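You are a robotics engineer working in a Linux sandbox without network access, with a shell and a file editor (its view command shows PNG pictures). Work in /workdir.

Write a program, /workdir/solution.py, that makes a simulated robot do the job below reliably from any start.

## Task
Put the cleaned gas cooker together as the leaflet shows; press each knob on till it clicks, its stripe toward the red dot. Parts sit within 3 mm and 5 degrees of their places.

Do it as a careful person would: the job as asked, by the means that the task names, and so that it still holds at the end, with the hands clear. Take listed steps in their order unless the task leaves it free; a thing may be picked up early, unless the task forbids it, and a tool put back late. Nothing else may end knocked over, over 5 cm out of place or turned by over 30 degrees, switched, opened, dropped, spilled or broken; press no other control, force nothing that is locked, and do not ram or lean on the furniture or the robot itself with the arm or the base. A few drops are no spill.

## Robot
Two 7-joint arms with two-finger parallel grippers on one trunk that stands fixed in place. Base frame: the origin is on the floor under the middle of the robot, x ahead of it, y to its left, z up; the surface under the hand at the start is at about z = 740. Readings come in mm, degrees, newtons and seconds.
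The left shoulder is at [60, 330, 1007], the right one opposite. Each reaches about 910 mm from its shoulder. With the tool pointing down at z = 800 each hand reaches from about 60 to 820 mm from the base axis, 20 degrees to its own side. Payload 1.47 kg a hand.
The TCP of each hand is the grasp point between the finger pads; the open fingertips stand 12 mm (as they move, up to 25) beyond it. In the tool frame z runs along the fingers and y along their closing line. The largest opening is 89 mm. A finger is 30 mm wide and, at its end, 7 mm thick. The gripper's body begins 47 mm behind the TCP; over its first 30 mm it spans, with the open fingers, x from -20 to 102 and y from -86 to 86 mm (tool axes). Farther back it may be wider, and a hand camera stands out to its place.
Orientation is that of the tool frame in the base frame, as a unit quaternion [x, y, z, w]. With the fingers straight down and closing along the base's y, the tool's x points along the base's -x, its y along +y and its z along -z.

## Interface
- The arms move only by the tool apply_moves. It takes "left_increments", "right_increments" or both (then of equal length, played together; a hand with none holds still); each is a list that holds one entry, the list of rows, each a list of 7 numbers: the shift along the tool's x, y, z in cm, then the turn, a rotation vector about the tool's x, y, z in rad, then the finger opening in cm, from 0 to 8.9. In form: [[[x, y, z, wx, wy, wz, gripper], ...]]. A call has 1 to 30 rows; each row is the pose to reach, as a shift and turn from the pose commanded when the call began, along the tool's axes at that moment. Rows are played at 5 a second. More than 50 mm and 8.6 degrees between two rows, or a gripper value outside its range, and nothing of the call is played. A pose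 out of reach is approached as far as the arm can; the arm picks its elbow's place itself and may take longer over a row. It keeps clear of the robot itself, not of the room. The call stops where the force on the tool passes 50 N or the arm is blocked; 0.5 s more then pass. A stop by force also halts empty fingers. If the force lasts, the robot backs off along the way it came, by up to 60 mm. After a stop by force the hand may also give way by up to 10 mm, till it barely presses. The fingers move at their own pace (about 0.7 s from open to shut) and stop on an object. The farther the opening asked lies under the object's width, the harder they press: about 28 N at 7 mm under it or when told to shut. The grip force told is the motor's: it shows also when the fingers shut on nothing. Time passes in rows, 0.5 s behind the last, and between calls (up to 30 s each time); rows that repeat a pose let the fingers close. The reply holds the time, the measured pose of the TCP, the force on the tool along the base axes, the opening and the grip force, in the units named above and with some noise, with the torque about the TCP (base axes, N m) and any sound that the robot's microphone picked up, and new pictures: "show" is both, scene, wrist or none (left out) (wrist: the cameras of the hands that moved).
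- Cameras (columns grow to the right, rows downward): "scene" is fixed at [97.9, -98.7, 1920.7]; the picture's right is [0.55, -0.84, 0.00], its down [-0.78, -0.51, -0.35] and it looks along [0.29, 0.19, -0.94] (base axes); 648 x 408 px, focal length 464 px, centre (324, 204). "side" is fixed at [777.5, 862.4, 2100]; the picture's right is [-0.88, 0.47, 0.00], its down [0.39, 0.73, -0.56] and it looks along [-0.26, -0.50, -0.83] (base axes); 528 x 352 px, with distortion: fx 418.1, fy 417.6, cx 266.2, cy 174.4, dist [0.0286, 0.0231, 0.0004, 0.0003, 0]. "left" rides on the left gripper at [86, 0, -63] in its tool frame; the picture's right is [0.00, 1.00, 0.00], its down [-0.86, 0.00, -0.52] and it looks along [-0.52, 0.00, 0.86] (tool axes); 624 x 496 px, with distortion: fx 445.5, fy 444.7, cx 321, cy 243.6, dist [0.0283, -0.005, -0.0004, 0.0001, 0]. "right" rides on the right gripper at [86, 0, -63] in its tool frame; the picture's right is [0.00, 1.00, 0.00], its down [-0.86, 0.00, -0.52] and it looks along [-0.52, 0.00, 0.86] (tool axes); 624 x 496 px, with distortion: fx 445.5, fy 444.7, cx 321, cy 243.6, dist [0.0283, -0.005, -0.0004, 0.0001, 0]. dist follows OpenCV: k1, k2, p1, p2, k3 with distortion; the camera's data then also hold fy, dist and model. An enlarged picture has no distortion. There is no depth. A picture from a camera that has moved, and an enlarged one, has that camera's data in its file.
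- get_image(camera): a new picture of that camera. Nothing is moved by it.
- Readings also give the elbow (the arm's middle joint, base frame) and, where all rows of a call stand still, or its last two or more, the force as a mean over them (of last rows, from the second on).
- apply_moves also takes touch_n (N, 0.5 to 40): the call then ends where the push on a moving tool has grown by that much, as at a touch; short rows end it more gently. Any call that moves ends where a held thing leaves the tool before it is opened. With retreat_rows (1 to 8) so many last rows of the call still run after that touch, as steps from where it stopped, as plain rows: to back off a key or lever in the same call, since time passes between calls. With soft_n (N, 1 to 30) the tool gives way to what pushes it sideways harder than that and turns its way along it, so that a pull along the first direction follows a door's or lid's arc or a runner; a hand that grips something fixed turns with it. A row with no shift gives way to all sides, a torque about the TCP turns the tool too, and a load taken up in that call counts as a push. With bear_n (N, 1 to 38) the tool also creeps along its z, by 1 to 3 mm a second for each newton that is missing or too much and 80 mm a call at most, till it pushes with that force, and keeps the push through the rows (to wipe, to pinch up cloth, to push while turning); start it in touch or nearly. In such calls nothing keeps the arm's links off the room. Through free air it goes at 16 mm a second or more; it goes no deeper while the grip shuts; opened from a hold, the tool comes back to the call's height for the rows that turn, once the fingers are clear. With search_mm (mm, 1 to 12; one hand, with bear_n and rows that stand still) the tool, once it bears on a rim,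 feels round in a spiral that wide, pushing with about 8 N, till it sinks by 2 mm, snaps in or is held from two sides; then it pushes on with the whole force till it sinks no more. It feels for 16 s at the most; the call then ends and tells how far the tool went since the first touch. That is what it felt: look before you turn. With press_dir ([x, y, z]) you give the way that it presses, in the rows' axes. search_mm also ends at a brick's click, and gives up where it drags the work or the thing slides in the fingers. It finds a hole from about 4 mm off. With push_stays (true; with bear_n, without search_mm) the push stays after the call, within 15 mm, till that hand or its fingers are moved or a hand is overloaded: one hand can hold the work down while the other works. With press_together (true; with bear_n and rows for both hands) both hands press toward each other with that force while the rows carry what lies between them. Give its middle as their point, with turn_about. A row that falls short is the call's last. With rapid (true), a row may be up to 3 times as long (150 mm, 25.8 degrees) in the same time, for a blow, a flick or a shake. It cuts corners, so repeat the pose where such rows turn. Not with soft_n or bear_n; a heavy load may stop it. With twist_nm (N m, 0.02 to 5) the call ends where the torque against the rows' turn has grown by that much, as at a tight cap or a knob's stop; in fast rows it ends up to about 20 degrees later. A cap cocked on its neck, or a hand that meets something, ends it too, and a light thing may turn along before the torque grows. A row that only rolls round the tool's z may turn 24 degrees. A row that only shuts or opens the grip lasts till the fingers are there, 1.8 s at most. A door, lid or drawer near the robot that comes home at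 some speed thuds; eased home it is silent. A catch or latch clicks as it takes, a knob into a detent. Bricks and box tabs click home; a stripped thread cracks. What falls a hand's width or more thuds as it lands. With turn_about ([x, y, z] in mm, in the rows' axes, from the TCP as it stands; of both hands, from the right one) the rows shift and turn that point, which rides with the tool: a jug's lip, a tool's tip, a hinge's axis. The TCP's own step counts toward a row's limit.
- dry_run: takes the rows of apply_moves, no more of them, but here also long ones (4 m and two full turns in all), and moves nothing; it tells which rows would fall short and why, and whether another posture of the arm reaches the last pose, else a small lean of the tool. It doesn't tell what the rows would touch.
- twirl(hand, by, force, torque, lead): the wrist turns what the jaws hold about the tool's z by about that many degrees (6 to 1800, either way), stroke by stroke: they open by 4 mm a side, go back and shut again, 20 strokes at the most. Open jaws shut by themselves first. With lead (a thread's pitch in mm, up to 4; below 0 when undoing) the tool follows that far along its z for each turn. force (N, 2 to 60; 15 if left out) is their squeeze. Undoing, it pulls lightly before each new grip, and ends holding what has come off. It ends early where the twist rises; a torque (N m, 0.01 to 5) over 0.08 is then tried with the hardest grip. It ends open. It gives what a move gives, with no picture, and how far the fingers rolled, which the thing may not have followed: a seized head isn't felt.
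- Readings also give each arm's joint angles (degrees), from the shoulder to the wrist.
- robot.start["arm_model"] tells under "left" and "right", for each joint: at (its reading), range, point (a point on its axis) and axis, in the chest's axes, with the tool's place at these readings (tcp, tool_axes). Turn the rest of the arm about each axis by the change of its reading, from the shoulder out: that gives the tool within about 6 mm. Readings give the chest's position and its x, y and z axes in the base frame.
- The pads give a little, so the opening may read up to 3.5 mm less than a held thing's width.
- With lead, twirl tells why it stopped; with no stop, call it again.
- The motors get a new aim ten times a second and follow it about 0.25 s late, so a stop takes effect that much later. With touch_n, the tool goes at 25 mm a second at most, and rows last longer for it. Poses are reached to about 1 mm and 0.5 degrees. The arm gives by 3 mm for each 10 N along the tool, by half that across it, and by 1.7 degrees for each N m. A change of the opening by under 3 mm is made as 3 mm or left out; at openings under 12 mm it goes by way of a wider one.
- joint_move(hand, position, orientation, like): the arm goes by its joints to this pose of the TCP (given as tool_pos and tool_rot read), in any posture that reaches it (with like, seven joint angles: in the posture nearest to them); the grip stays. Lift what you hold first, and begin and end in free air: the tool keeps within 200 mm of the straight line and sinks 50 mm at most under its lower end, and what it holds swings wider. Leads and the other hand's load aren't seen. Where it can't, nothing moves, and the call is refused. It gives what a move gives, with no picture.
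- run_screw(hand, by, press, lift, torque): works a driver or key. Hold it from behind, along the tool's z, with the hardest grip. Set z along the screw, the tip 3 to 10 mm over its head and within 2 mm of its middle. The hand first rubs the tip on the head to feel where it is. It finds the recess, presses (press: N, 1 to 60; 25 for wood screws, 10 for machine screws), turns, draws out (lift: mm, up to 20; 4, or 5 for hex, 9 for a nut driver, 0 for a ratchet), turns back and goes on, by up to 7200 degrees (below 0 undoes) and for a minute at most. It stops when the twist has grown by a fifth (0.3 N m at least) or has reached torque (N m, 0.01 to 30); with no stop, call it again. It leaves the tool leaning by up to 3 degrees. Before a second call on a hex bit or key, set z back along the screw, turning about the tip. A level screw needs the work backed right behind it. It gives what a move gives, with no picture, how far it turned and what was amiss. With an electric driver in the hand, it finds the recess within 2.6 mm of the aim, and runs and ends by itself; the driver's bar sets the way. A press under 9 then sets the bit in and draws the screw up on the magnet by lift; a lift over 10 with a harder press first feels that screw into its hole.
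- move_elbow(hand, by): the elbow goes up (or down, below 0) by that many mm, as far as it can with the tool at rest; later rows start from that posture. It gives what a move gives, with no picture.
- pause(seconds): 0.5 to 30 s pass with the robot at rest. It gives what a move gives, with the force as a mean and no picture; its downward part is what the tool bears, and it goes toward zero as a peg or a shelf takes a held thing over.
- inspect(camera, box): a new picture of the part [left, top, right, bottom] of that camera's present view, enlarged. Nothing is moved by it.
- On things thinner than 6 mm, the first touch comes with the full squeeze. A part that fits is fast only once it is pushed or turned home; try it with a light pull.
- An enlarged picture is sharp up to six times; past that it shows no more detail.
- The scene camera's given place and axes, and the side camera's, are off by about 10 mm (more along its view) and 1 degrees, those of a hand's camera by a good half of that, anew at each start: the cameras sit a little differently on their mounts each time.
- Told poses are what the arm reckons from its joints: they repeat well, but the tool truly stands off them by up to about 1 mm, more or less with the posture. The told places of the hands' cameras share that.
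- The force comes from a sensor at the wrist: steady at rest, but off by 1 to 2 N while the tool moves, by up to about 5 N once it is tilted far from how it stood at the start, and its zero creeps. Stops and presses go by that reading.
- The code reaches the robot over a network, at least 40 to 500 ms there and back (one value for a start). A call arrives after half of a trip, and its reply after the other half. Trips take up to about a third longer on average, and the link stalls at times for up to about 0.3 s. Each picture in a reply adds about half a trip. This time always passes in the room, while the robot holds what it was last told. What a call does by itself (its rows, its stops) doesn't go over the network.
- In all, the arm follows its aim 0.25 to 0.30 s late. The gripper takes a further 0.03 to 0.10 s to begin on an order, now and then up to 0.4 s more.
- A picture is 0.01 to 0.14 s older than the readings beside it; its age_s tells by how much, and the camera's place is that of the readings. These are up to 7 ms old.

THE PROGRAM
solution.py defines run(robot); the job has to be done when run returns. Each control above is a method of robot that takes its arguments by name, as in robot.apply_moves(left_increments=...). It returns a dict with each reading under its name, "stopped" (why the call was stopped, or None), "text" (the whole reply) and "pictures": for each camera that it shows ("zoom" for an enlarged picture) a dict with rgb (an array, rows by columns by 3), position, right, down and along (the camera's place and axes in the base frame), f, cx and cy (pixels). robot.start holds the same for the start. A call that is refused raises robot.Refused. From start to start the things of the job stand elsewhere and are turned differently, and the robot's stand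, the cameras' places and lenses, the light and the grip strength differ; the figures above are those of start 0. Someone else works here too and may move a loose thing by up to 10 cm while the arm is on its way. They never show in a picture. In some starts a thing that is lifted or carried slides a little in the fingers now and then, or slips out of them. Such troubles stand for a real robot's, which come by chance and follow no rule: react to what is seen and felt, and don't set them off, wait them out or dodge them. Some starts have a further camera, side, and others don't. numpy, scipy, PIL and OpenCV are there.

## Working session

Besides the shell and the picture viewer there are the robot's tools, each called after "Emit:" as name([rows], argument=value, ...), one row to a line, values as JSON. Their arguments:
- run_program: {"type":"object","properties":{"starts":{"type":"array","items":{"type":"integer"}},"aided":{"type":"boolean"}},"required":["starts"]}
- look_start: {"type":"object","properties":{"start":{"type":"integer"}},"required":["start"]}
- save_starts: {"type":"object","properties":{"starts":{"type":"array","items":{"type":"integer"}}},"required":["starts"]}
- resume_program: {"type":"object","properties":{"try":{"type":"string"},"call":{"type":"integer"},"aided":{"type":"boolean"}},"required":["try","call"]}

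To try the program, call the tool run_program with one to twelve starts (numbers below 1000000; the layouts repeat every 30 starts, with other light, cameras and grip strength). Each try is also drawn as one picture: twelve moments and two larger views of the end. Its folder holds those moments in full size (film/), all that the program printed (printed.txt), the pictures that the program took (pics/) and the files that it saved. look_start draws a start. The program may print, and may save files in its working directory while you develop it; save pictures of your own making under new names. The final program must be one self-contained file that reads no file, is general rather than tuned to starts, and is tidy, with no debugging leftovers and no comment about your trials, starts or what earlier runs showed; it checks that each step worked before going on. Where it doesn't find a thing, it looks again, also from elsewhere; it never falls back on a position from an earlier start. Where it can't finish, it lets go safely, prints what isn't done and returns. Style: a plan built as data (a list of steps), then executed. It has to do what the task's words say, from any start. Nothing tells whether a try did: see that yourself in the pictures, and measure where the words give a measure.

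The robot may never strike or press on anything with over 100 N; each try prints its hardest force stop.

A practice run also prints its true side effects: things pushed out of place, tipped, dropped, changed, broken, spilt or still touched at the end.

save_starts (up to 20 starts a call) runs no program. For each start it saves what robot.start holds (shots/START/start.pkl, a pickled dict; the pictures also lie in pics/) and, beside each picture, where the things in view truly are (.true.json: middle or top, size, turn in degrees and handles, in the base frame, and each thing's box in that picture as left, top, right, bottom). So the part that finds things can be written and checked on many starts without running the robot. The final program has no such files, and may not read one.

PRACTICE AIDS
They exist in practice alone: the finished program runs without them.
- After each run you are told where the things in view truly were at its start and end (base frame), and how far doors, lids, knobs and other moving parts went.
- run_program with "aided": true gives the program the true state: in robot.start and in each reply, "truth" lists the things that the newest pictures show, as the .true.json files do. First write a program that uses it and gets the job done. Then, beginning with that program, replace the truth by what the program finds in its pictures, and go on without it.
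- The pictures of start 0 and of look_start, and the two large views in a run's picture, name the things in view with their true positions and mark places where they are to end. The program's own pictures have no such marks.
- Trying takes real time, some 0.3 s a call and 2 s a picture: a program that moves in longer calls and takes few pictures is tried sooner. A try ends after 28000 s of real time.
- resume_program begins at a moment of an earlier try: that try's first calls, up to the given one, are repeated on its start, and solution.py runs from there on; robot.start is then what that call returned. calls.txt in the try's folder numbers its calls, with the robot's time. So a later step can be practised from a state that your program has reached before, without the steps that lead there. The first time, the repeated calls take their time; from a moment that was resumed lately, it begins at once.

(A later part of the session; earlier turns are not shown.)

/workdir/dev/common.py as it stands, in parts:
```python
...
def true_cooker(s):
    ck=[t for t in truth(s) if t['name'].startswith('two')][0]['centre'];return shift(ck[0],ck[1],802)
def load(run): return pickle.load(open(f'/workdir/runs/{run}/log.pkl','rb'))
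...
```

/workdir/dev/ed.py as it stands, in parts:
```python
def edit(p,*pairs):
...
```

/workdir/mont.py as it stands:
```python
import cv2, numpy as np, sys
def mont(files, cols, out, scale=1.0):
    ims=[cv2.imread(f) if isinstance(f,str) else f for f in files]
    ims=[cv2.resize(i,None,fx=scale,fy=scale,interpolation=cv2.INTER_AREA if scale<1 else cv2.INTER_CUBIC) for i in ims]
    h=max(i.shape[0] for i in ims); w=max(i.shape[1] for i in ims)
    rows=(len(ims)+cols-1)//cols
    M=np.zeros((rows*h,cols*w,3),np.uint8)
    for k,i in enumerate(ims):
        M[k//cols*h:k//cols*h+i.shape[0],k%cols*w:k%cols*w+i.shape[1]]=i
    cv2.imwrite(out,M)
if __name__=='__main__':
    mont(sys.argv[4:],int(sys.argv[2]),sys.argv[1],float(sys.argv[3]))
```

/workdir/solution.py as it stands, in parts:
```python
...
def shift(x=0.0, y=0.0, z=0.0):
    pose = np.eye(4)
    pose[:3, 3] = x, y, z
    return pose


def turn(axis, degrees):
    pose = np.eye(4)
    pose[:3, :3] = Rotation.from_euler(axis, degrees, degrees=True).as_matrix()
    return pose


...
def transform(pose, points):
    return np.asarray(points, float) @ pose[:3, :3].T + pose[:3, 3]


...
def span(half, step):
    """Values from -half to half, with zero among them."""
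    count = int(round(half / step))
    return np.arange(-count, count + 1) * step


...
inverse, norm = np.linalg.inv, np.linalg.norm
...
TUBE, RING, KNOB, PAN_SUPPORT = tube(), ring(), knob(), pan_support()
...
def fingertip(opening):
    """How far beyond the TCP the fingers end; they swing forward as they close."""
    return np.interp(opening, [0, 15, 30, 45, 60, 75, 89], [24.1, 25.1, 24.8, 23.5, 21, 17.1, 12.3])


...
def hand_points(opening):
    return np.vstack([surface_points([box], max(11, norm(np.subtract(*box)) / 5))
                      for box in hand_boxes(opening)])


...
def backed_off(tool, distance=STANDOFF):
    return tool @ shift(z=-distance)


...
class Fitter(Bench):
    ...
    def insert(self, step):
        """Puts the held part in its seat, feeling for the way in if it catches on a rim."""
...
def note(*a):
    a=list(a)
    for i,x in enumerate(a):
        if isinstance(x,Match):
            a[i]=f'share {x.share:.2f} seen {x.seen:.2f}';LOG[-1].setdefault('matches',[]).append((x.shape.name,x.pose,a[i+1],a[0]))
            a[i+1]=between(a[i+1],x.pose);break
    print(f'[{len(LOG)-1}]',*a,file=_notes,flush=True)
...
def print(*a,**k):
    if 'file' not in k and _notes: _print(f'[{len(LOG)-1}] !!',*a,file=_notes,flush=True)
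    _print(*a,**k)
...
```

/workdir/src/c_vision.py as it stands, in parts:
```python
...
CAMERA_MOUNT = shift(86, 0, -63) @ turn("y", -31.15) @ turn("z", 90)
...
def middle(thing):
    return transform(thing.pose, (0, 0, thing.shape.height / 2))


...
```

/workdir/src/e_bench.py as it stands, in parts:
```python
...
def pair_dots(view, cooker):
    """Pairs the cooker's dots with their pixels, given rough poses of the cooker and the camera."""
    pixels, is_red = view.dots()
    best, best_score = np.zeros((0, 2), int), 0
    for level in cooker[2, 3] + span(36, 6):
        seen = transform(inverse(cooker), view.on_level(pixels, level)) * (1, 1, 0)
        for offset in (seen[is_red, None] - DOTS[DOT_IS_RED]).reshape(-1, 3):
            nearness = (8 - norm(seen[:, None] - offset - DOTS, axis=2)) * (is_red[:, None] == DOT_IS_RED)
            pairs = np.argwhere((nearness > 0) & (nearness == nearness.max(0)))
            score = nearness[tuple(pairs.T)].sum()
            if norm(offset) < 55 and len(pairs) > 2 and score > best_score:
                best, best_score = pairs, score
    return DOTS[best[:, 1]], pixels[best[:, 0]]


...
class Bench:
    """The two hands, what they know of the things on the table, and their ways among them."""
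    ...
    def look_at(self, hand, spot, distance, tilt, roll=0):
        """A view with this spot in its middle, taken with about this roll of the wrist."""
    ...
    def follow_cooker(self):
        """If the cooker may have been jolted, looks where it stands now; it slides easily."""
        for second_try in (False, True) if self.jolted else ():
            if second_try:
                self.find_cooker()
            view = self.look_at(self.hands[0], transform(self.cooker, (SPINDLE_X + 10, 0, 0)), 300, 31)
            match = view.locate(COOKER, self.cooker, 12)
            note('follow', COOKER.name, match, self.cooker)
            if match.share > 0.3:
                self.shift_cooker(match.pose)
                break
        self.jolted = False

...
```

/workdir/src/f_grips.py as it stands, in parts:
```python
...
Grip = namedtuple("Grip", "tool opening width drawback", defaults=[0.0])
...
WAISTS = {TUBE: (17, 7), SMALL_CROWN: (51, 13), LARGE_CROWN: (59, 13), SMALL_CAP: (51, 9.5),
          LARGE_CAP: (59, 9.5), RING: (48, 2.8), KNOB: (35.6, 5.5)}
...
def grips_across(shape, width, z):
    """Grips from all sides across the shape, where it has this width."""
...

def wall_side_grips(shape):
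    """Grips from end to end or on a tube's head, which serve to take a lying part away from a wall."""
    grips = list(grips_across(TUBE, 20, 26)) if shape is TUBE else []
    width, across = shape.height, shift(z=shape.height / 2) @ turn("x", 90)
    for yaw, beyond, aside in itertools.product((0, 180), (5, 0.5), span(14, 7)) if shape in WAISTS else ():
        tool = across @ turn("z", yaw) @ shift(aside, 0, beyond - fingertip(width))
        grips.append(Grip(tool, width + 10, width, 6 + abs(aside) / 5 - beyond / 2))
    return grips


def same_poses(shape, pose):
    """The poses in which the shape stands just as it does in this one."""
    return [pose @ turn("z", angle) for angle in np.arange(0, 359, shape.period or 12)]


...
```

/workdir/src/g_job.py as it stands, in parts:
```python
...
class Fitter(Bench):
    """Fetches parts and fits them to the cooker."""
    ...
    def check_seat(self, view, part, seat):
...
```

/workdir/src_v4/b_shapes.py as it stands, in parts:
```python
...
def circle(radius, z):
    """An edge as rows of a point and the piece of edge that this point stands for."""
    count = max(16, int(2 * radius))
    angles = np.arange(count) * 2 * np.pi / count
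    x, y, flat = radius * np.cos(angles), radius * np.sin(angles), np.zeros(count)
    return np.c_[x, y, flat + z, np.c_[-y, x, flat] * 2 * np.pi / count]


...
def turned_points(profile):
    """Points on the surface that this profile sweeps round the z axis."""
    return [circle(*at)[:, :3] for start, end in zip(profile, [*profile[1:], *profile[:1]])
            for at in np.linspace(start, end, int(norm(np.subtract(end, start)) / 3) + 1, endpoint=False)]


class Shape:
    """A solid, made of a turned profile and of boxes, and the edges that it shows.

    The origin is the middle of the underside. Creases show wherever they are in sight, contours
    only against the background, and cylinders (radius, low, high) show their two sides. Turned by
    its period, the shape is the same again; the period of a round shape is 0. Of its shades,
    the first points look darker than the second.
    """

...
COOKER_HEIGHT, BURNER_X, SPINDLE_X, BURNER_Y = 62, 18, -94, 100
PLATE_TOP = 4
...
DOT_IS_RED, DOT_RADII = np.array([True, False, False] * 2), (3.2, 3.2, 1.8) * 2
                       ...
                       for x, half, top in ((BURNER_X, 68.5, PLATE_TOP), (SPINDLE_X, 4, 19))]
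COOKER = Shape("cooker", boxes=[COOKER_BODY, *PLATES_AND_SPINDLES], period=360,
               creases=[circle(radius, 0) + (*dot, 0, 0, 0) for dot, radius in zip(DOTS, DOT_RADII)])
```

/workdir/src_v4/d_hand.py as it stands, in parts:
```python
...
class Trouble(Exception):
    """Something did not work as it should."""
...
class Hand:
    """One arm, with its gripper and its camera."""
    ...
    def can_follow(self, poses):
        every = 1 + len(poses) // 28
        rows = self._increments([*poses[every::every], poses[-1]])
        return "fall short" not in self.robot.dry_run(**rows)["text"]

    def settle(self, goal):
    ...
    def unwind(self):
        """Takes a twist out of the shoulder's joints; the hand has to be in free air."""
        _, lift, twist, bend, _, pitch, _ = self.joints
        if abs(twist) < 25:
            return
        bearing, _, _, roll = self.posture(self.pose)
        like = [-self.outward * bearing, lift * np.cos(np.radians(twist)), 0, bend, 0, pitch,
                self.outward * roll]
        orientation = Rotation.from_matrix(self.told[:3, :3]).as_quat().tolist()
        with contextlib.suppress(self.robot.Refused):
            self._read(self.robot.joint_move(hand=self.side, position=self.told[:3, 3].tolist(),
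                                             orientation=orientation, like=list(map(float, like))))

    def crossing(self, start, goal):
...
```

```bash
cd /workdir && python3 - <<'E'
import sys; sys.path.insert(0,'dev')
from ed import edit
edit('src/d_hand.py',
('''        return "fall short" not in self.robot.dry_run(**rows)["text"]
''','''        with contextlib.suppress(self.robot.Refused):
            return "fall short" not in self.robot.dry_run(**rows)["text"]
        return False
'''))
edit('src/f_grips.py',
(('''def wall_side_grips(shape):''','''def same_poses'''),'''def wall_side_grips(shape):
    """Grips from end to end or on a tube's head, which serve to take a lying part away from a wall."""
    if shape not in WAISTS:
        return []
    grips = list(grips_across(TUBE, 20, 26)) if shape is TUBE else []
    width, across = shape.height, shift(z=shape.height / 2) @ turn("x", 90)
    for yaw, beyond, aside in itertools.product((0, 180), (5, 0.5), span(14, 7)):
        tool = across @ turn("z", yaw) @ shift(aside, 0, beyond - fingertip(width))
        grips.append(Grip(tool, width + 10, width, 6 + abs(aside) / 5 - beyond / 2))
    return grips


'''))
E
cat > final.sh <<'E'
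#!/bin/bash
cd /workdir && cat src/*.py | grep -v -E '^\s*(if stopped: )?note(_hunt)?\(' > solution.py && python3 -c "import solution"
E
chmod +x final.sh && ./final.sh && wc -l solution.py && grep -n -E 'note\(|\.last\b|truth|open\(|pickle' solution.py; awk 'length>105 {print FILENAME": "FNR": "length}' solution.py; awk '{if(length>m)m=length} END{print "max",m}' solution.py; awk 'length>100' solution.py | wc -l
python3 -m pyflakes solution.py 2>&1 | head; python3 - <<'E'
import ast,collections,re
src=open('/workdir/solution.py').read();t=ast.parse(src)
words=collections.Counter(re.findall(r'[A-Za-z_]\w*',src))
for n in ast.walk(t):
    if isinstance(n,(ast.FunctionDef,ast.ClassDef)) and words[n.name]<2: print('unused def',n.name)
    if isinstance(n,ast.Name) and isinstance(n.ctx,ast.Store) and words[n.id]<2: print('unused name',n.id,n.lineno)
    if isinstance(n,ast.Attribute) and isinstance(n.ctx,ast.Store) and words[n.attr]<2: print('unused attr',n.attr)
for f in ast.walk(t):
    if isinstance(f,ast.FunctionDef):
        loads={n.id for n in ast.walk(f) if isinstance(n,ast.Name) and isinstance(n.ctx,ast.Load)}
        stores={n.id for n in ast.walk(f) if isinstance(n,ast.Name) and isinstance(n.ctx,ast.Store)}|{a.arg for a in f.args.args}
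        u=stores-loads-{'_','self'}
        if u: print(f.name,u)
E
```

```text
1664 solution.py
solution.py: 141: 106
solution.py: 292: 106
solution.py: 537: 107
solution.py: 833: 106
solution.py: 1020: 106
solution.py: 1330: 108
solution.py: 1334: 106
solution.py: 1346: 108
solution.py: 1617: 107
max 108
52
python3.13: No module named pyflakes
```

```bash
cd /workdir && awk 'length>105 {print FNR": "$0}' solution.py; grep -n '#' solution.py | cut -c1-130
```

```text
141:             for at in np.linspace(start, end, int(norm(np.subtract(end, start)) / 3) + 1, endpoint=False)]
292: PLATES_AND_SPINDLES = [((x - half, y - half, 0), (x + half, y + half, top)) for y in (BURNER_Y, -BURNER_Y)
537:         """The share of edges that agree at each of these parallel poses, all directions counting alike."""
833:             nearness = (8 - norm(seen[:, None] - offset - DOTS, axis=2)) * (is_red[:, None] == DOT_IS_RED)
1020:         for extra, change in itertools.product((0, -15, 15), (0, -30, 30, -60, 60, -100, 100, -140, 140)):
1330:         points = np.array([transform(each, hand_points(grip.opening)) for each in (tool, backed_off(tool))])
1334:         cost = (np.maximum(1 - gaps / 16, 0) ** 3).sum() / 5 + max(0, 2 - gaps.min() / 2) + intrusion / 20
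1346:         return sum(same_hand + 3 * (angle < 20) for same_hand, distance, angle in likeness if distance < 40)
1617:             self.check_seat(self.look_at(hand, middle(part), 150 + part.shape.radius, 15), part, part.pose)
19:# ---------------------------------------------------------------------------- poses
92:# --------------------------------------------------------------------------- shapes
284:# The cooker's origin is the middle of its top; x points from the knobs to the burners.
298:# --------------------------------------------------------------------------- seeing
633:# --------------------------------------------------------------------------- moving
806:# ------------------------------------------------------------------------ the bench
810:# Spots to look down on, in the cooker's axes, for the left hand; the right hand mirrors them.
813:# Views for calibration: the spot's y in the cooker's axes, the roll, the tilt and the distance.
1195:# -------------------------------------------------------------------------- gripping
1197:# tool: the tool's pose in the part's axes; opening: for coming and going; width: when gripped.
1234:# The width and height at which a part is taken if it has tipped over or stands in a tight place.
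1289:# ------------------------------------------------------------------------- the work
1291:# A part goes to x and z in the cooker's axes, at its burner's y. depth is how far it slides in,
1292:# and slack how far above its seat it may come to a stop without having caught on a rim.
1631:# ------------------------------------------------------------------------- the plan
```

```bash
cd /workdir && python3 - <<'E'
import sys; sys.path.insert(0,'dev')
from ed import edit
edit('src/b_shapes.py',
(('''    return [circle(*at)[:, :3] for start, end in zip(profile''','''class Shape'''),'''    corners = np.array(profile, float)
    return [circle(*at)[:, :3] for start, end in zip(corners, np.roll(corners, -1, axis=0))
            for at in np.linspace(start, end, int(norm(end - start) / 3) + 1, endpoint=False)]


'''),
(('''PLATES_AND_SPINDLES = ''','''COOKER = '''),'''PLATES_AND_SPINDLES = [((x - half, y - half, 0), (x + half, y + half, top))
                       for y in (BURNER_Y, -BURNER_Y)
                       for x, half, top in ((BURNER_X, 68.5, PLATE_TOP), (SPINDLE_X, 4, 19))]
'''))
edit('src/c_vision.py',
('''"""The share of edges that agree at each of these parallel poses, all directions counting alike."""''','''"""The share of edges that agree at each of these parallel poses; all directions count alike."""'''))
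edit('src/e_bench.py',
('''    best, best_score = np.zeros((0, 2), int), 0
''','''    same_colour = is_red[:, None] == DOT_IS_RED
    best, best_score = np.zeros((0, 2), int), 0
'''),
(''' * (is_red[:, None] == DOT_IS_RED)''',''' * same_colour'''),
('''        for extra, change in itertools.product((0, -15, 15), (0, -30, 30, -60, 60, -100, 100, -140, 140)):
''','''        changes = 0, -30, 30, -60, 60, -100, 100, -140, 140
        for extra, change in itertools.product((0, -15, 15), changes):
'''),
('''looks where it stands now; it slides easily."""''','''looks where it stands now."""'''))
edit('src/g_job.py',
('''        points = np.array([transform(each, hand_points(grip.opening)) for each in (tool, backed_off(tool))])
''','''        body = hand_points(grip.opening)
        points = np.array([transform(tool, body), transform(backed_off(tool), body)])
'''),
('''        cost = (np.maximum(1 - gaps / 16, 0) ** 3).sum() / 5 + max(0, 2 - gaps.min() / 2) + intrusion / 20
''','''        cost = ((1 - gaps / 16).clip(0) ** 3).sum() / 5 + max(0, 2 - gaps.min() / 2) + intrusion / 20
'''),
('''        return sum(same_hand + 3 * (angle < 20) for same_hand, distance, angle in likeness if distance < 40)
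''','''        return sum(same_hand + 3 * (angle < 20) for same_hand, gap, angle in likeness if gap < 40)
'''),
('''            self.check_seat(self.look_at(hand, middle(part), 150 + part.shape.radius, 15), part, part.pose)
''','''            view = self.look_at(hand, middle(part), 150 + part.shape.radius, 15)
            self.check_seat(view, part, part.pose)
'''))
E
./final.sh && awk 'length>105 {print FNR": "$0}' solution.py; python3 - <<'E'
import sys,importlib.util,numpy as np,glob
sys.path.insert(0,'/workdir')
import solution as new
old={};exec(''.join(open(f).read() for f in sorted(glob.glob('/workdir/src_v4/[ab]*.py'))),old)
print([np.array_equal(a.skin,b.skin) for a,b in zip(new.KINDS,old['KINDS'])])
E
cd dev && timeout 500 python3 mock.py "range(0,20,3)"
```

```text
[True, True, True, True, True, True, True, True, True, True]
0 ok relays 0 failed routes 0 19
3 ok relays 1 failed routes 0 31
6 ok relays 0 failed routes 0 17
9 ok relays 0 failed routes 0 22
12 ok relays 0 failed routes 0 21
15 ok relays 0 failed routes 0 20
18 ok relays 0 failed routes 0 19
```

Emit:
run_program(starts=[75,76,77,78,79])

```text
start 75: the program ran to its end; ended at 773 s after 404 calls; force stops 0; side effects: none; picture: runs/029_start75/film.png
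truly, at the start (base frame, mm): small drip bowl middle [272.0, 449.0, 747.0], turned -94.0 degrees; brass mixing tube middle [550.0, 556.0, 756.0], turned 136.0 degrees; small burner crown middle [412.0, -378.0, 753.0], turned 98.0 degrees; small burner cap middle [297.0, -395.0, 748.0], turned -147.0 degrees; pan support middle [572.0, 426.0, 770.0], turned -6.0 degrees; chrome knob ring middle [270.0, 311.0, 744.0], turned 43.0 degrees; large drip bowl middle [388.0, -198.0, 747.0], turned -74.0 degrees; brass mixing tube middle [240.0, -101.0, 756.0], turned 4.0 degrees; large burner crown middle [294.0, 586.0, 753.0], turned 3.0 degrees; large burner cap middle [413.0, 434.0, 748.0], turned -178.0 degrees; pan support middle [693.0, -254.0, 770.0], turned -76.0 degrees; chrome knob ring middle [237.0, -24.0, 744.0], turned -5.0 degrees; gas knob middle [240.0, 162.0, 753.0], turned -89.0 degrees; gas knob middle [288.0, 43.0, 753.0], turned 29.0 degrees; two-ring gas cooker middle [455.0, 100.0, 782.0], turned -90.0 degrees
truly, at the end (base frame, mm): small drip bowl middle [473.0, 199.0, 813.0], turned -118.0 degrees; brass mixing tube middle [474.0, 200.0, 824.0], turned 99.0 degrees; small burner crown middle [474.0, 200.0, 830.0], turned 154.0 degrees; small burner cap middle [474.0, 200.0, 844.0], turned 152.0 degrees; pan support middle [473.0, 200.0, 832.0], turned 90.0 degrees; chrome knob ring middle [361.0, 200.0, 806.0], turned 31.0 degrees; large drip bowl middle [474.0, 0.0, 813.0], turned -62.0 degrees; brass mixing tube middle [473.0, 0.0, 824.0], turned -9.0 degrees; large burner crown middle [474.0, 0.0, 830.0], turned -79.0 degrees; large burner cap middle [473.0, 0.0, 844.0], turned 135.0 degrees; pan support middle [473.0, 0.0, 832.0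], turned -90.0 degrees; chrome knob ring middle [362.0, 0.0, 806.0], turned -54.0 degrees; gas knob middle [361.0, 200.0, 824.0], turned -90.0 degrees; gas knob middle [361.0, 0.0, 824.0], turned -90.0 degrees

start 76: the program ran to its end; ended at 1358 s after 406 calls; force stops 0; side effects: none; picture: runs/029_start76/film.png
truly, at the start (base frame, mm): small drip bowl middle [594.0, 337.0, 747.0], turned -165.0 degrees; brass mixing tube middle [459.0, 0.0, 756.0], turned 120.0 degrees; small burner crown middle [620.0, -394.0, 753.0], turned 105.0 degrees; small burner cap middle [467.0, -400.0, 748.0], turned -171.0 degrees; pan support middle [830.0, 394.0, 770.0], turned 178.0 degrees; chrome knob ring middle [539.0, 447.0, 744.0], turned -169.0 degrees; large drip bowl middle [503.0, -253.0, 747.0], turned -98.0 degrees; brass mixing tube middle [779.0, -183.0, 756.0], turned 129.0 degrees; large burner crown middle [535.0, 581.0, 753.0], turned 44.0 degrees; large burner cap middle [690.0, 490.0, 748.0], turned 172.0 degrees; pan support middle [819.0, -340.0, 770.0], turned -70.0 degrees; chrome knob ring middle [474.0, -116.0, 744.0], turned -157.0 degrees; gas knob middle [448.0, 181.0, 753.0], turned 46.0 degrees; gas knob middle [678.0, -202.0, 753.0], turned 8.0 degrees; two-ring gas cooker middle [655.0, 50.0, 782.0], turned -90.0 degrees
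truly, at the end (base frame, mm): small drip bowl middle [673.0, 149.0, 813.0], turned 171.0 degrees; brass mixing tube middle [674.0, -50.0, 824.0], turned 108.0 degrees; small burner crown middle [674.0, 150.0, 830.0], turned 155.0 degrees; small burner cap middle [674.0, 150.0, 844.0], turned 0.0 degrees; pan support middle [882.0, 403.0, 770.0], turned 178.0 degrees; chrome knob ring middle [539.0, 447.0, 744.0], turned -169.0 degrees; large drip bowl middle [673.0, -49.0, 813.0], turned -74.0 degrees; large burner crown middle [673.0, -50.0, 830.0], turned -23.0 degrees; large burner cap middle [673.0, -50.0, 844.0], turned 123.0 degrees; pan support middle [819.0, -340.0, 770.0], turned -70.0 degrees; chrome knob ring middle [474.0, -116.0, 744.0], turned -157.0 degrees; gas knob middle [448.0, 181.0, 753.0], turned 46.0 degrees; gas knob middle [678.0, -202.0, 753.0], turned 8.0 degrees
pan support: it is not where it was seen
pan support: it was not found
Not done: the pan support of the small burner
Not done: the pan support of the large burner
Not done: the knob ring of the large burner
Not done: the knob ring of the small burner
Not done: the knob of the small burner
Not done: the knob of the large burner

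start 77: the program ran to its end; ended at 773 s after 405 calls; force stops 0; side effects: none; picture: runs/029_start77/film.png
truly, at the start (base frame, mm): small drip bowl middle [525.0, 304.0, 747.0], turned -126.0 degrees; brass mixing tube middle [606.0, 508.0, 756.0], turned -50.0 degrees; small burner crown middle [610.0, -502.0, 753.0], turned 62.0 degrees; small burner cap middle [445.0, -477.0, 748.0], turned 55.0 degrees; pan support middle [709.0, 296.0, 770.0], turned 178.0 degrees; chrome knob ring middle [426.0, 104.0, 744.0], turned -159.0 degrees; large drip bowl middle [511.0, -323.0, 747.0], turned 171.0 degrees; brass mixing tube middle [400.0, -250.0, 756.0], turned 41.0 degrees; large burner crown middle [390.0, 310.0, 753.0], turned 67.0 degrees; large burner cap middle [437.0, 531.0, 748.0], turned 8.0 degrees; pan support middle [740.0, -341.0, 770.0], turned -107.0 degrees; chrome knob ring middle [424.0, -186.0, 744.0], turned 15.0 degrees; gas knob middle [412.0, 16.0, 753.0], turned -137.0 degrees; gas knob middle [427.0, -60.0, 753.0], turned -53.0 degrees; two-ring gas cooker middle [605.0, 0.0, 782.0], turned -90.0 degrees
truly, at the end (base frame, mm): small drip bowl middle [623.0, 100.0, 813.0], turned -150.0 degrees; brass mixing tube middle [623.0, 100.0, 824.0], turned -98.0 degrees; small burner crown middle [623.0, 101.0, 830.0], turned 116.0 degrees; small burner cap middle [623.0, 100.0, 844.0], turned 116.0 degrees; pan support middle [623.0, 100.0, 832.0], turned -180.0 degrees; chrome knob ring middle [512.0, 99.0, 806.0], turned -147.0 degrees; large drip bowl middle [622.0, -99.0, 813.0], turned -164.0 degrees; brass mixing tube middle [624.0, -99.0, 824.0], turned 53.0 degrees; large burner crown middle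 [624.0, -100.0, 830.0], turned 67.0 degrees; large burner cap middle [624.0, -100.0, 844.0], turned -52.0 degrees; pan support middle [623.0, -99.0, 832.0], turned -90.0 degrees; chrome knob ring middle [511.0, -99.0, 806.0], turned 3.0 degrees; gas knob middle [511.0, 100.0, 824.0], turned -90.0 degrees; gas knob middle [511.0, -100.0, 824.0], turned -90.0 degrees

start 78: the program ran to its end; ended at 996 s after 466 calls; force stops 0; side effects: none; picture: runs/029_start78/film.png
truly, at the start (base frame, mm): small drip bowl middle [465.0, 399.0, 747.0], turned -16.0 degrees; brass mixing tube middle [315.0, 299.0, 756.0], turned -75.0 degrees; small burner crown middle [284.0, -427.0, 753.0], turned 101.0 degrees; small burner cap middle [456.0, -442.0, 748.0], turned 4.0 degrees; pan support middle [703.0, 412.0, 770.0], turned 131.0 degrees; chrome knob ring middle [279.0, 203.0, 744.0], turned -125.0 degrees; large drip bowl middle [452.0, -233.0, 747.0], turned -88.0 degrees; brass mixing tube middle [303.0, -178.0, 756.0], turned -72.0 degrees; large burner crown middle [548.0, 525.0, 753.0], turned -95.0 degrees; large burner cap middle [325.0, 481.0, 748.0], turned -134.0 degrees; pan support middle [632.0, -293.0, 770.0], turned -92.0 degrees; chrome knob ring middle [323.0, -73.0, 744.0], turned 150.0 degrees; gas knob middle [333.0, 61.0, 753.0], turned -114.0 degrees; gas knob middle [282.0, -1.0, 753.0], turned -19.0 degrees; two-ring gas cooker middle [505.0, 50.0, 782.0], turned -90.0 degrees
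truly, at the end (base frame, mm): small drip bowl middle [522.0, 151.0, 813.0], turned -53.0 degrees; brass mixing tube middle [523.0, 150.0, 824.0], turned -87.0 degrees; small burner crown middle [523.0, 151.0, 830.0], turned 179.0 degrees; small burner cap middle [523.0, 151.0, 844.0], turned 64.0 degrees; pan support middle [522.0, 150.0, 832.0], turned 90.0 degrees; chrome knob ring middle [411.0, 151.0, 806.0], turned -101.0 degrees; large drip bowl middle [524.0, -49.0, 813.0], turned -64.0 degrees; brass mixing tube middle [524.0, -50.0, 824.0], turned -71.0 degrees; large burner crown middle [523.0, -50.0, 830.0], turned -157.0 degrees; large burner cap middle [523.0, -50.0, 844.0], turned 170.0 degrees; pan support middle [523.0, -49.0, 832.0], turned -90.0 degrees; chrome knob ring middle [411.0, -49.0, 806.0], turned 126.0 degrees; gas knob middle [411.0, 150.0, 824.0], turned -90.0 degrees; gas knob middle [411.0, -50.0, 824.0], turned -90.0 degrees
pan support: stopped in row 7 (left hand): the held thing left the tool; the commanded pose is now the measured one
pan support: stopped in row 6 (left hand): the held thing left the tool; the commanded pose is now the measured one

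start 79: the program ran to its end; ended at 1272 s after 412 calls; force stops 0; side effects: none; picture: runs/029_start79/film.png
truly, at the start (base frame, mm): small drip bowl middle [430.0, 402.0, 747.0], turned -86.0 degrees; brass mixing tube middle [320.0, 349.0, 756.0], turned 122.0 degrees; small burner crown middle [529.0, -359.0, 753.0], turned -83.0 degrees; small burner cap middle [435.0, -450.0, 748.0], turned 50.0 degrees; pan support middle [756.0, 506.0, 770.0], turned 5.0 degrees; chrome knob ring middle [365.0, 231.0, 744.0], turned -150.0 degrees; large drip bowl middle [461.0, -233.0, 747.0], turned -84.0 degrees; brass mixing tube middle [393.0, 85.0, 756.0], turned -162.0 degrees; large burner crown middle [470.0, 515.0, 753.0], turned -56.0 degrees; large burner cap middle [571.0, 662.0, 748.0], turned -115.0 degrees; pan support middle [694.0, -262.0, 770.0], turned -160.0 degrees; chrome knob ring middle [364.0, -38.0, 744.0], turned -35.0 degrees; gas knob middle [340.0, 145.0, 753.0], turned -161.0 degrees; gas knob middle [333.0, 36.0, 753.0], turned -98.0 degrees; two-ring gas cooker middle [555.0, 100.0, 782.0], turned -90.0 degrees
truly, at the end (base frame, mm): small drip bowl middle [573.0, 201.0, 813.0], turned -123.0 degrees; brass mixing tube middle [320.0, 349.0, 756.0], turned 122.0 degrees; small burner crown middle [529.0, -359.0, 753.0], turned -83.0 degrees; small burner cap middle [435.0, -450.0, 748.0], turned 50.0 degrees; pan support middle [756.0, 506.0, 770.0], turned 5.0 degrees; chrome knob ring middle [365.0, 231.0, 744.0], turned -150.0 degrees; large drip bowl middle [573.0, 0.0, 813.0], turned -60.0 degrees; brass mixing tube middle [394.0, 145.0, 756.0], turned -157.0 degrees; large burner crown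 middle [470.0, 515.0, 753.0], turned -56.0 degrees; large burner cap middle [571.0, 662.0, 748.0], turned -115.0 degrees; pan support middle [694.0, -262.0, 770.0], turned -160.0 degrees; chrome knob ring middle [364.0, -38.0, 744.0], turned -35.0 degrees; gas knob middle [340.0, 145.0, 753.0], turned -161.0 degrees; gas knob middle [333.0, 36.0, 753.0], turned -98.0 degrees
mixing tube: it is not where it was seen
mixing tube: it was not found
Not done: the mixing tube of the large burner
Not done: the mixing tube of the small burner
Not done: the large burner crown of the large burner
Not done: the small burner crown of the small burner
Not done: the small burner cap of the small burner
Not done: the large burner cap of the large burner
Not done: the pan support of the small burner
Not done: the pan support of the large burner
Not done: the knob ring of the large burner
Not done: the knob ring of the small burner
Not done: the knob of the small burner
Not done: the knob of the large burner
```

```bash
cd /workdir && ls runs/029_start79/pics/*.png | wc -l; ls runs/029_start76/pics/*.png | wc -l; python3 - <<'E'
import glob,cv2,sys
sys.path.insert(0,'/workdir');sys.path.insert(0,'/workdir/dev')
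from mont import mont
fs=[f for f in sorted(glob.glob('/workdir/runs/029_start79/pics/*.png')) if '000_' not in f]
ims=[]
for f in fs[30:46]:
    a=cv2.imread(f);cv2.putText(a,f.split('/')[-1],(5,30),0,1,(0,255,0),2);ims.append(a)
mont(ims,4,'/workdir/v/a.png',0.55)
E
```

```text
109
97
```

View /workdir/v/a.png

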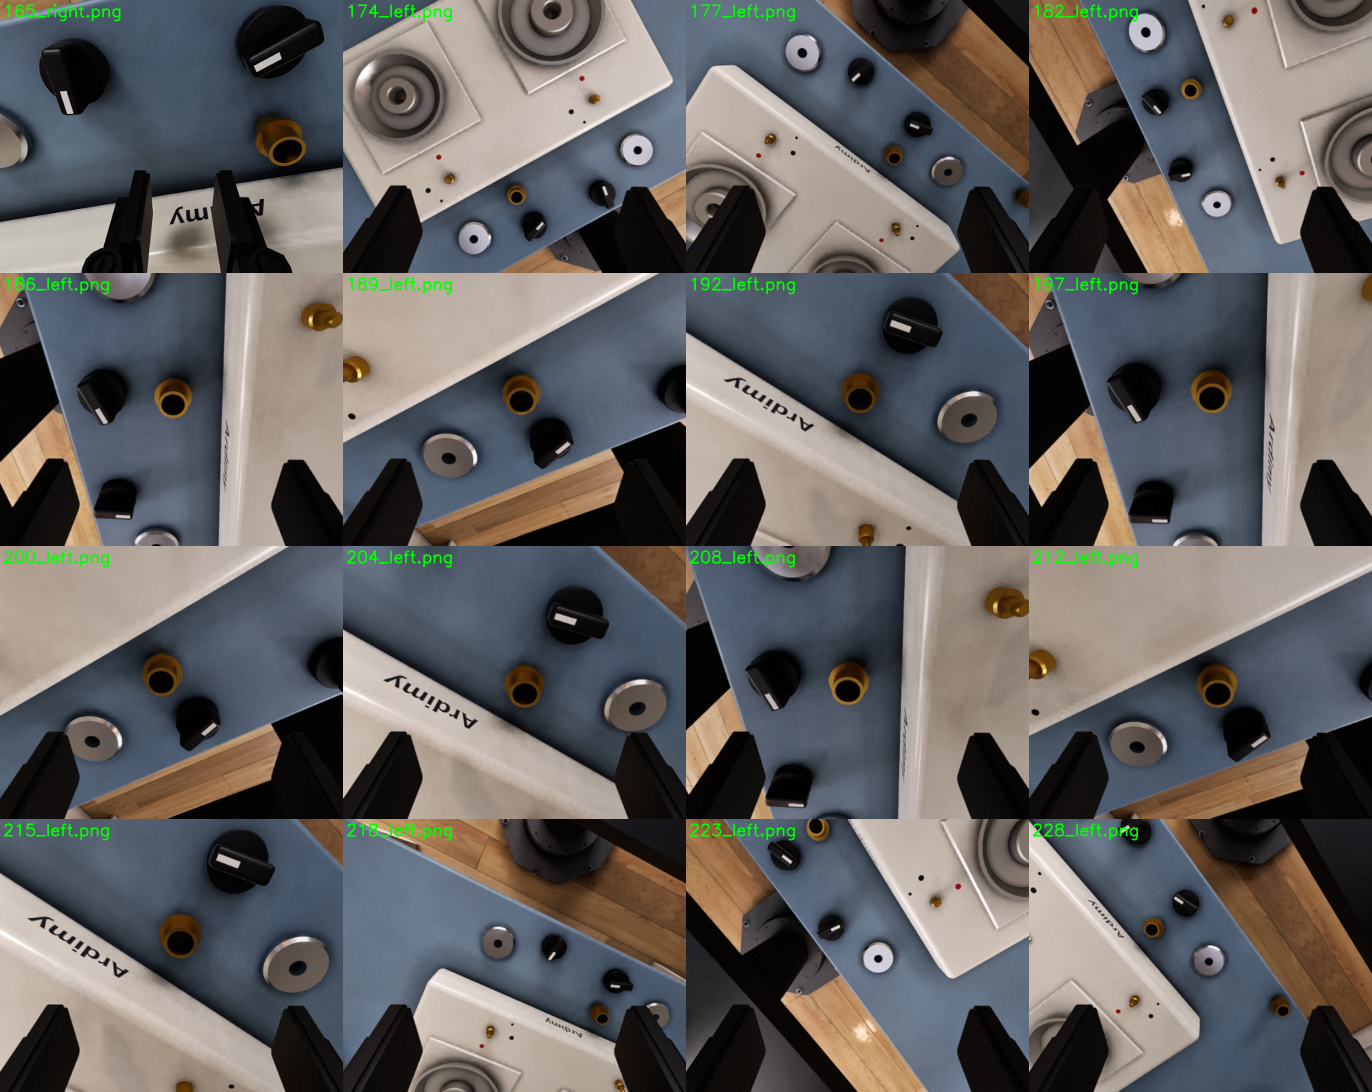

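```bash
cd /workdir && python3 - <<'E'
import glob,cv2,sys
sys.path.insert(0,'/workdir');sys.path.insert(0,'/workdir/dev')
from mont import mont
def sheet(run,idx,out,n,k):
    fs=[f for f in sorted(glob.glob(f'/workdir/runs/{run}/pics/*.png')) if '000_' not in f]
    ims=[]
    for i in idx:
        a=cv2.imread(fs[i]);cv2.putText(a,f"{i} {fs[i].split('/')[-1]}",(5,30),0,1,(0,255,0),2);ims.append(a)
    mont(ims,n,out,k)
sheet('029_start79',[0,1,8,9,12,13,19,22],'/workdir/v/a.png',4,0.5)
sheet('029_start76',range(54,70),'/workdir/v/b.png',4,0.5)
E
```

```text
(no output)
```

View /workdir/v/a.png

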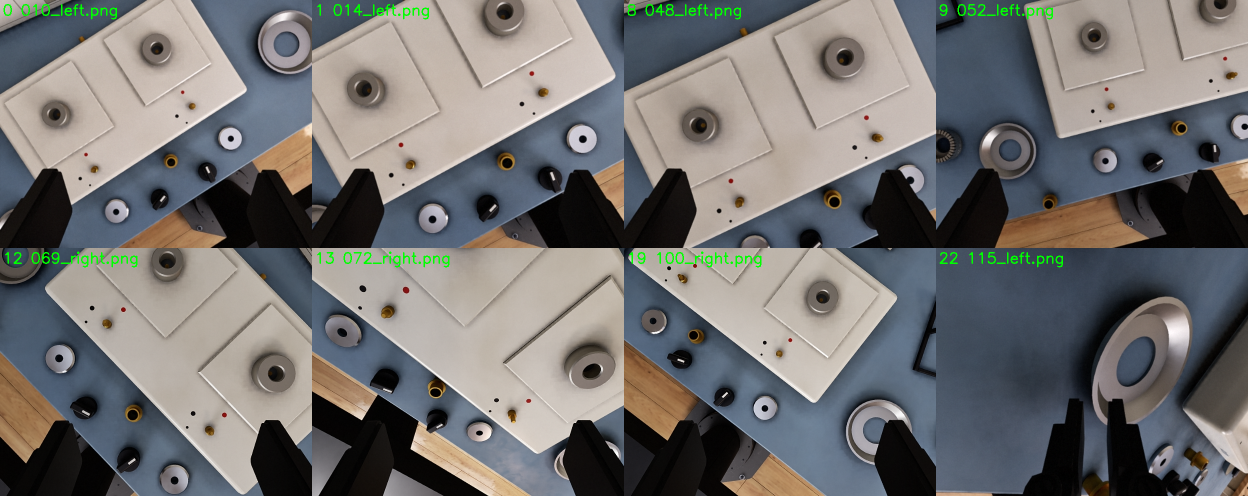

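View /workdir/v/b.png

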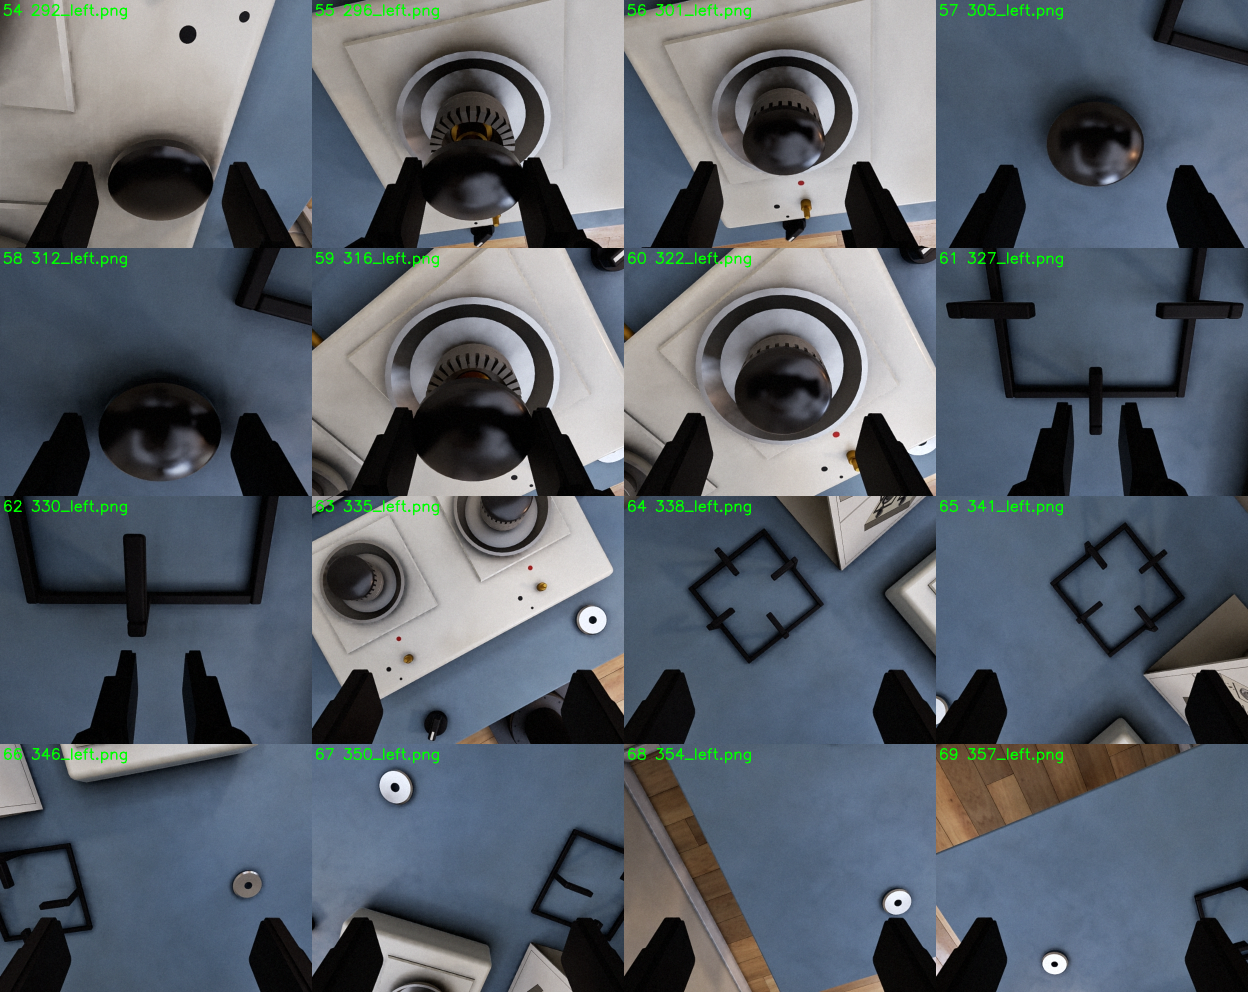

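```bash
cd /workdir && cp -r src src_v5 && cat > dev/t23.py <<'E'
# where on the table the scan's and the close-up's views are within reach, and how far apart they are
from common import *
class Fake:
    class Refused(Exception): pass
    def __init__(s,n): s.start=pickle.load(open(f'/workdir/shots/{n}/start.pkl','rb'))
Hand.set_opening=lambda s,o:None
def travel(s,hand,goals,load=None):
    if not goals: raise Trouble('none')
    s.goal=goals[0]
Bench.travel=travel;Bench.look=lambda s,h:s.goal@CAMERA_MOUNT
for n in eval(sys.argv[1]):
    f=Fitter(Fake(n));f.cooker=true_cooker(n);print('cooker',f.cooker[:2,3],'columns: scan / close-up of a tube / of a pan support; tens of degrees between the views')
    for x in range(290,-261,-90):
        row=[]
        for y in range(630,-631,-140):
            spot=transform(f.cooker,(x,y,-32));hand=min(f.hands,key=lambda h:norm(spot-h.shoulder));s=''
            for d,t,rolls in ((330,15,(-105,105)),(160,5,(115,0,-115)),(300,5,(115,0,-115))):
                try:
                    ax=[f.look_at(hand,spot,d,t,r)[:3,3]-spot for r in rolls];ax=[a/norm(a) for a in ax]
                    s+=str(min(9,int(max(np.degrees(np.arccos(min(1,a@b))) for a in ax for b in ax)/10)))
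                except Trouble: s+='-'
            row.append(s)
        print(f'{x:5d}',*row)
E
cd dev && python3 t23.py "(16,12)"
```

```text
cooker [655.  50.] columns: scan / close-up of a tube / of a pan support; tens of degrees between the views
  290 --- --- --- --- --- --- --- --- --- ---
  200 --- 0-- 00- 0-- 0-- --- 0-- 00- 00- ---
  110 00- 244 447 447 244 004 217 447 447 014
   20 447 345 344 344 345 253 344 344 344 344
  -70 344 344 344 344 344 344 344 344 344 344
 -160 344 344 344 344 344 344 344 344 344 344
 -250 344 344 344 344 344 344 344 344 344 344
cooker [455.   0.] columns: scan / close-up of a tube / of a pan support; tens of degrees between the views
  290 014 456 260 --- --- --- --- 260 456 014
  200 344 344 354 1-0 2-0 2-0 1-0 355 344 344
  110 344 344 344 344 344 344 344 344 344 344
   20 344 344 344 344 344 344 344 344 344 344
  -70 344 344 344 344 344 344 344 344 344 344
 -160 344 344 344 344 344 344 344 344 344 344
 -250 344 345 428 234 344 344 234 428 345 344
```

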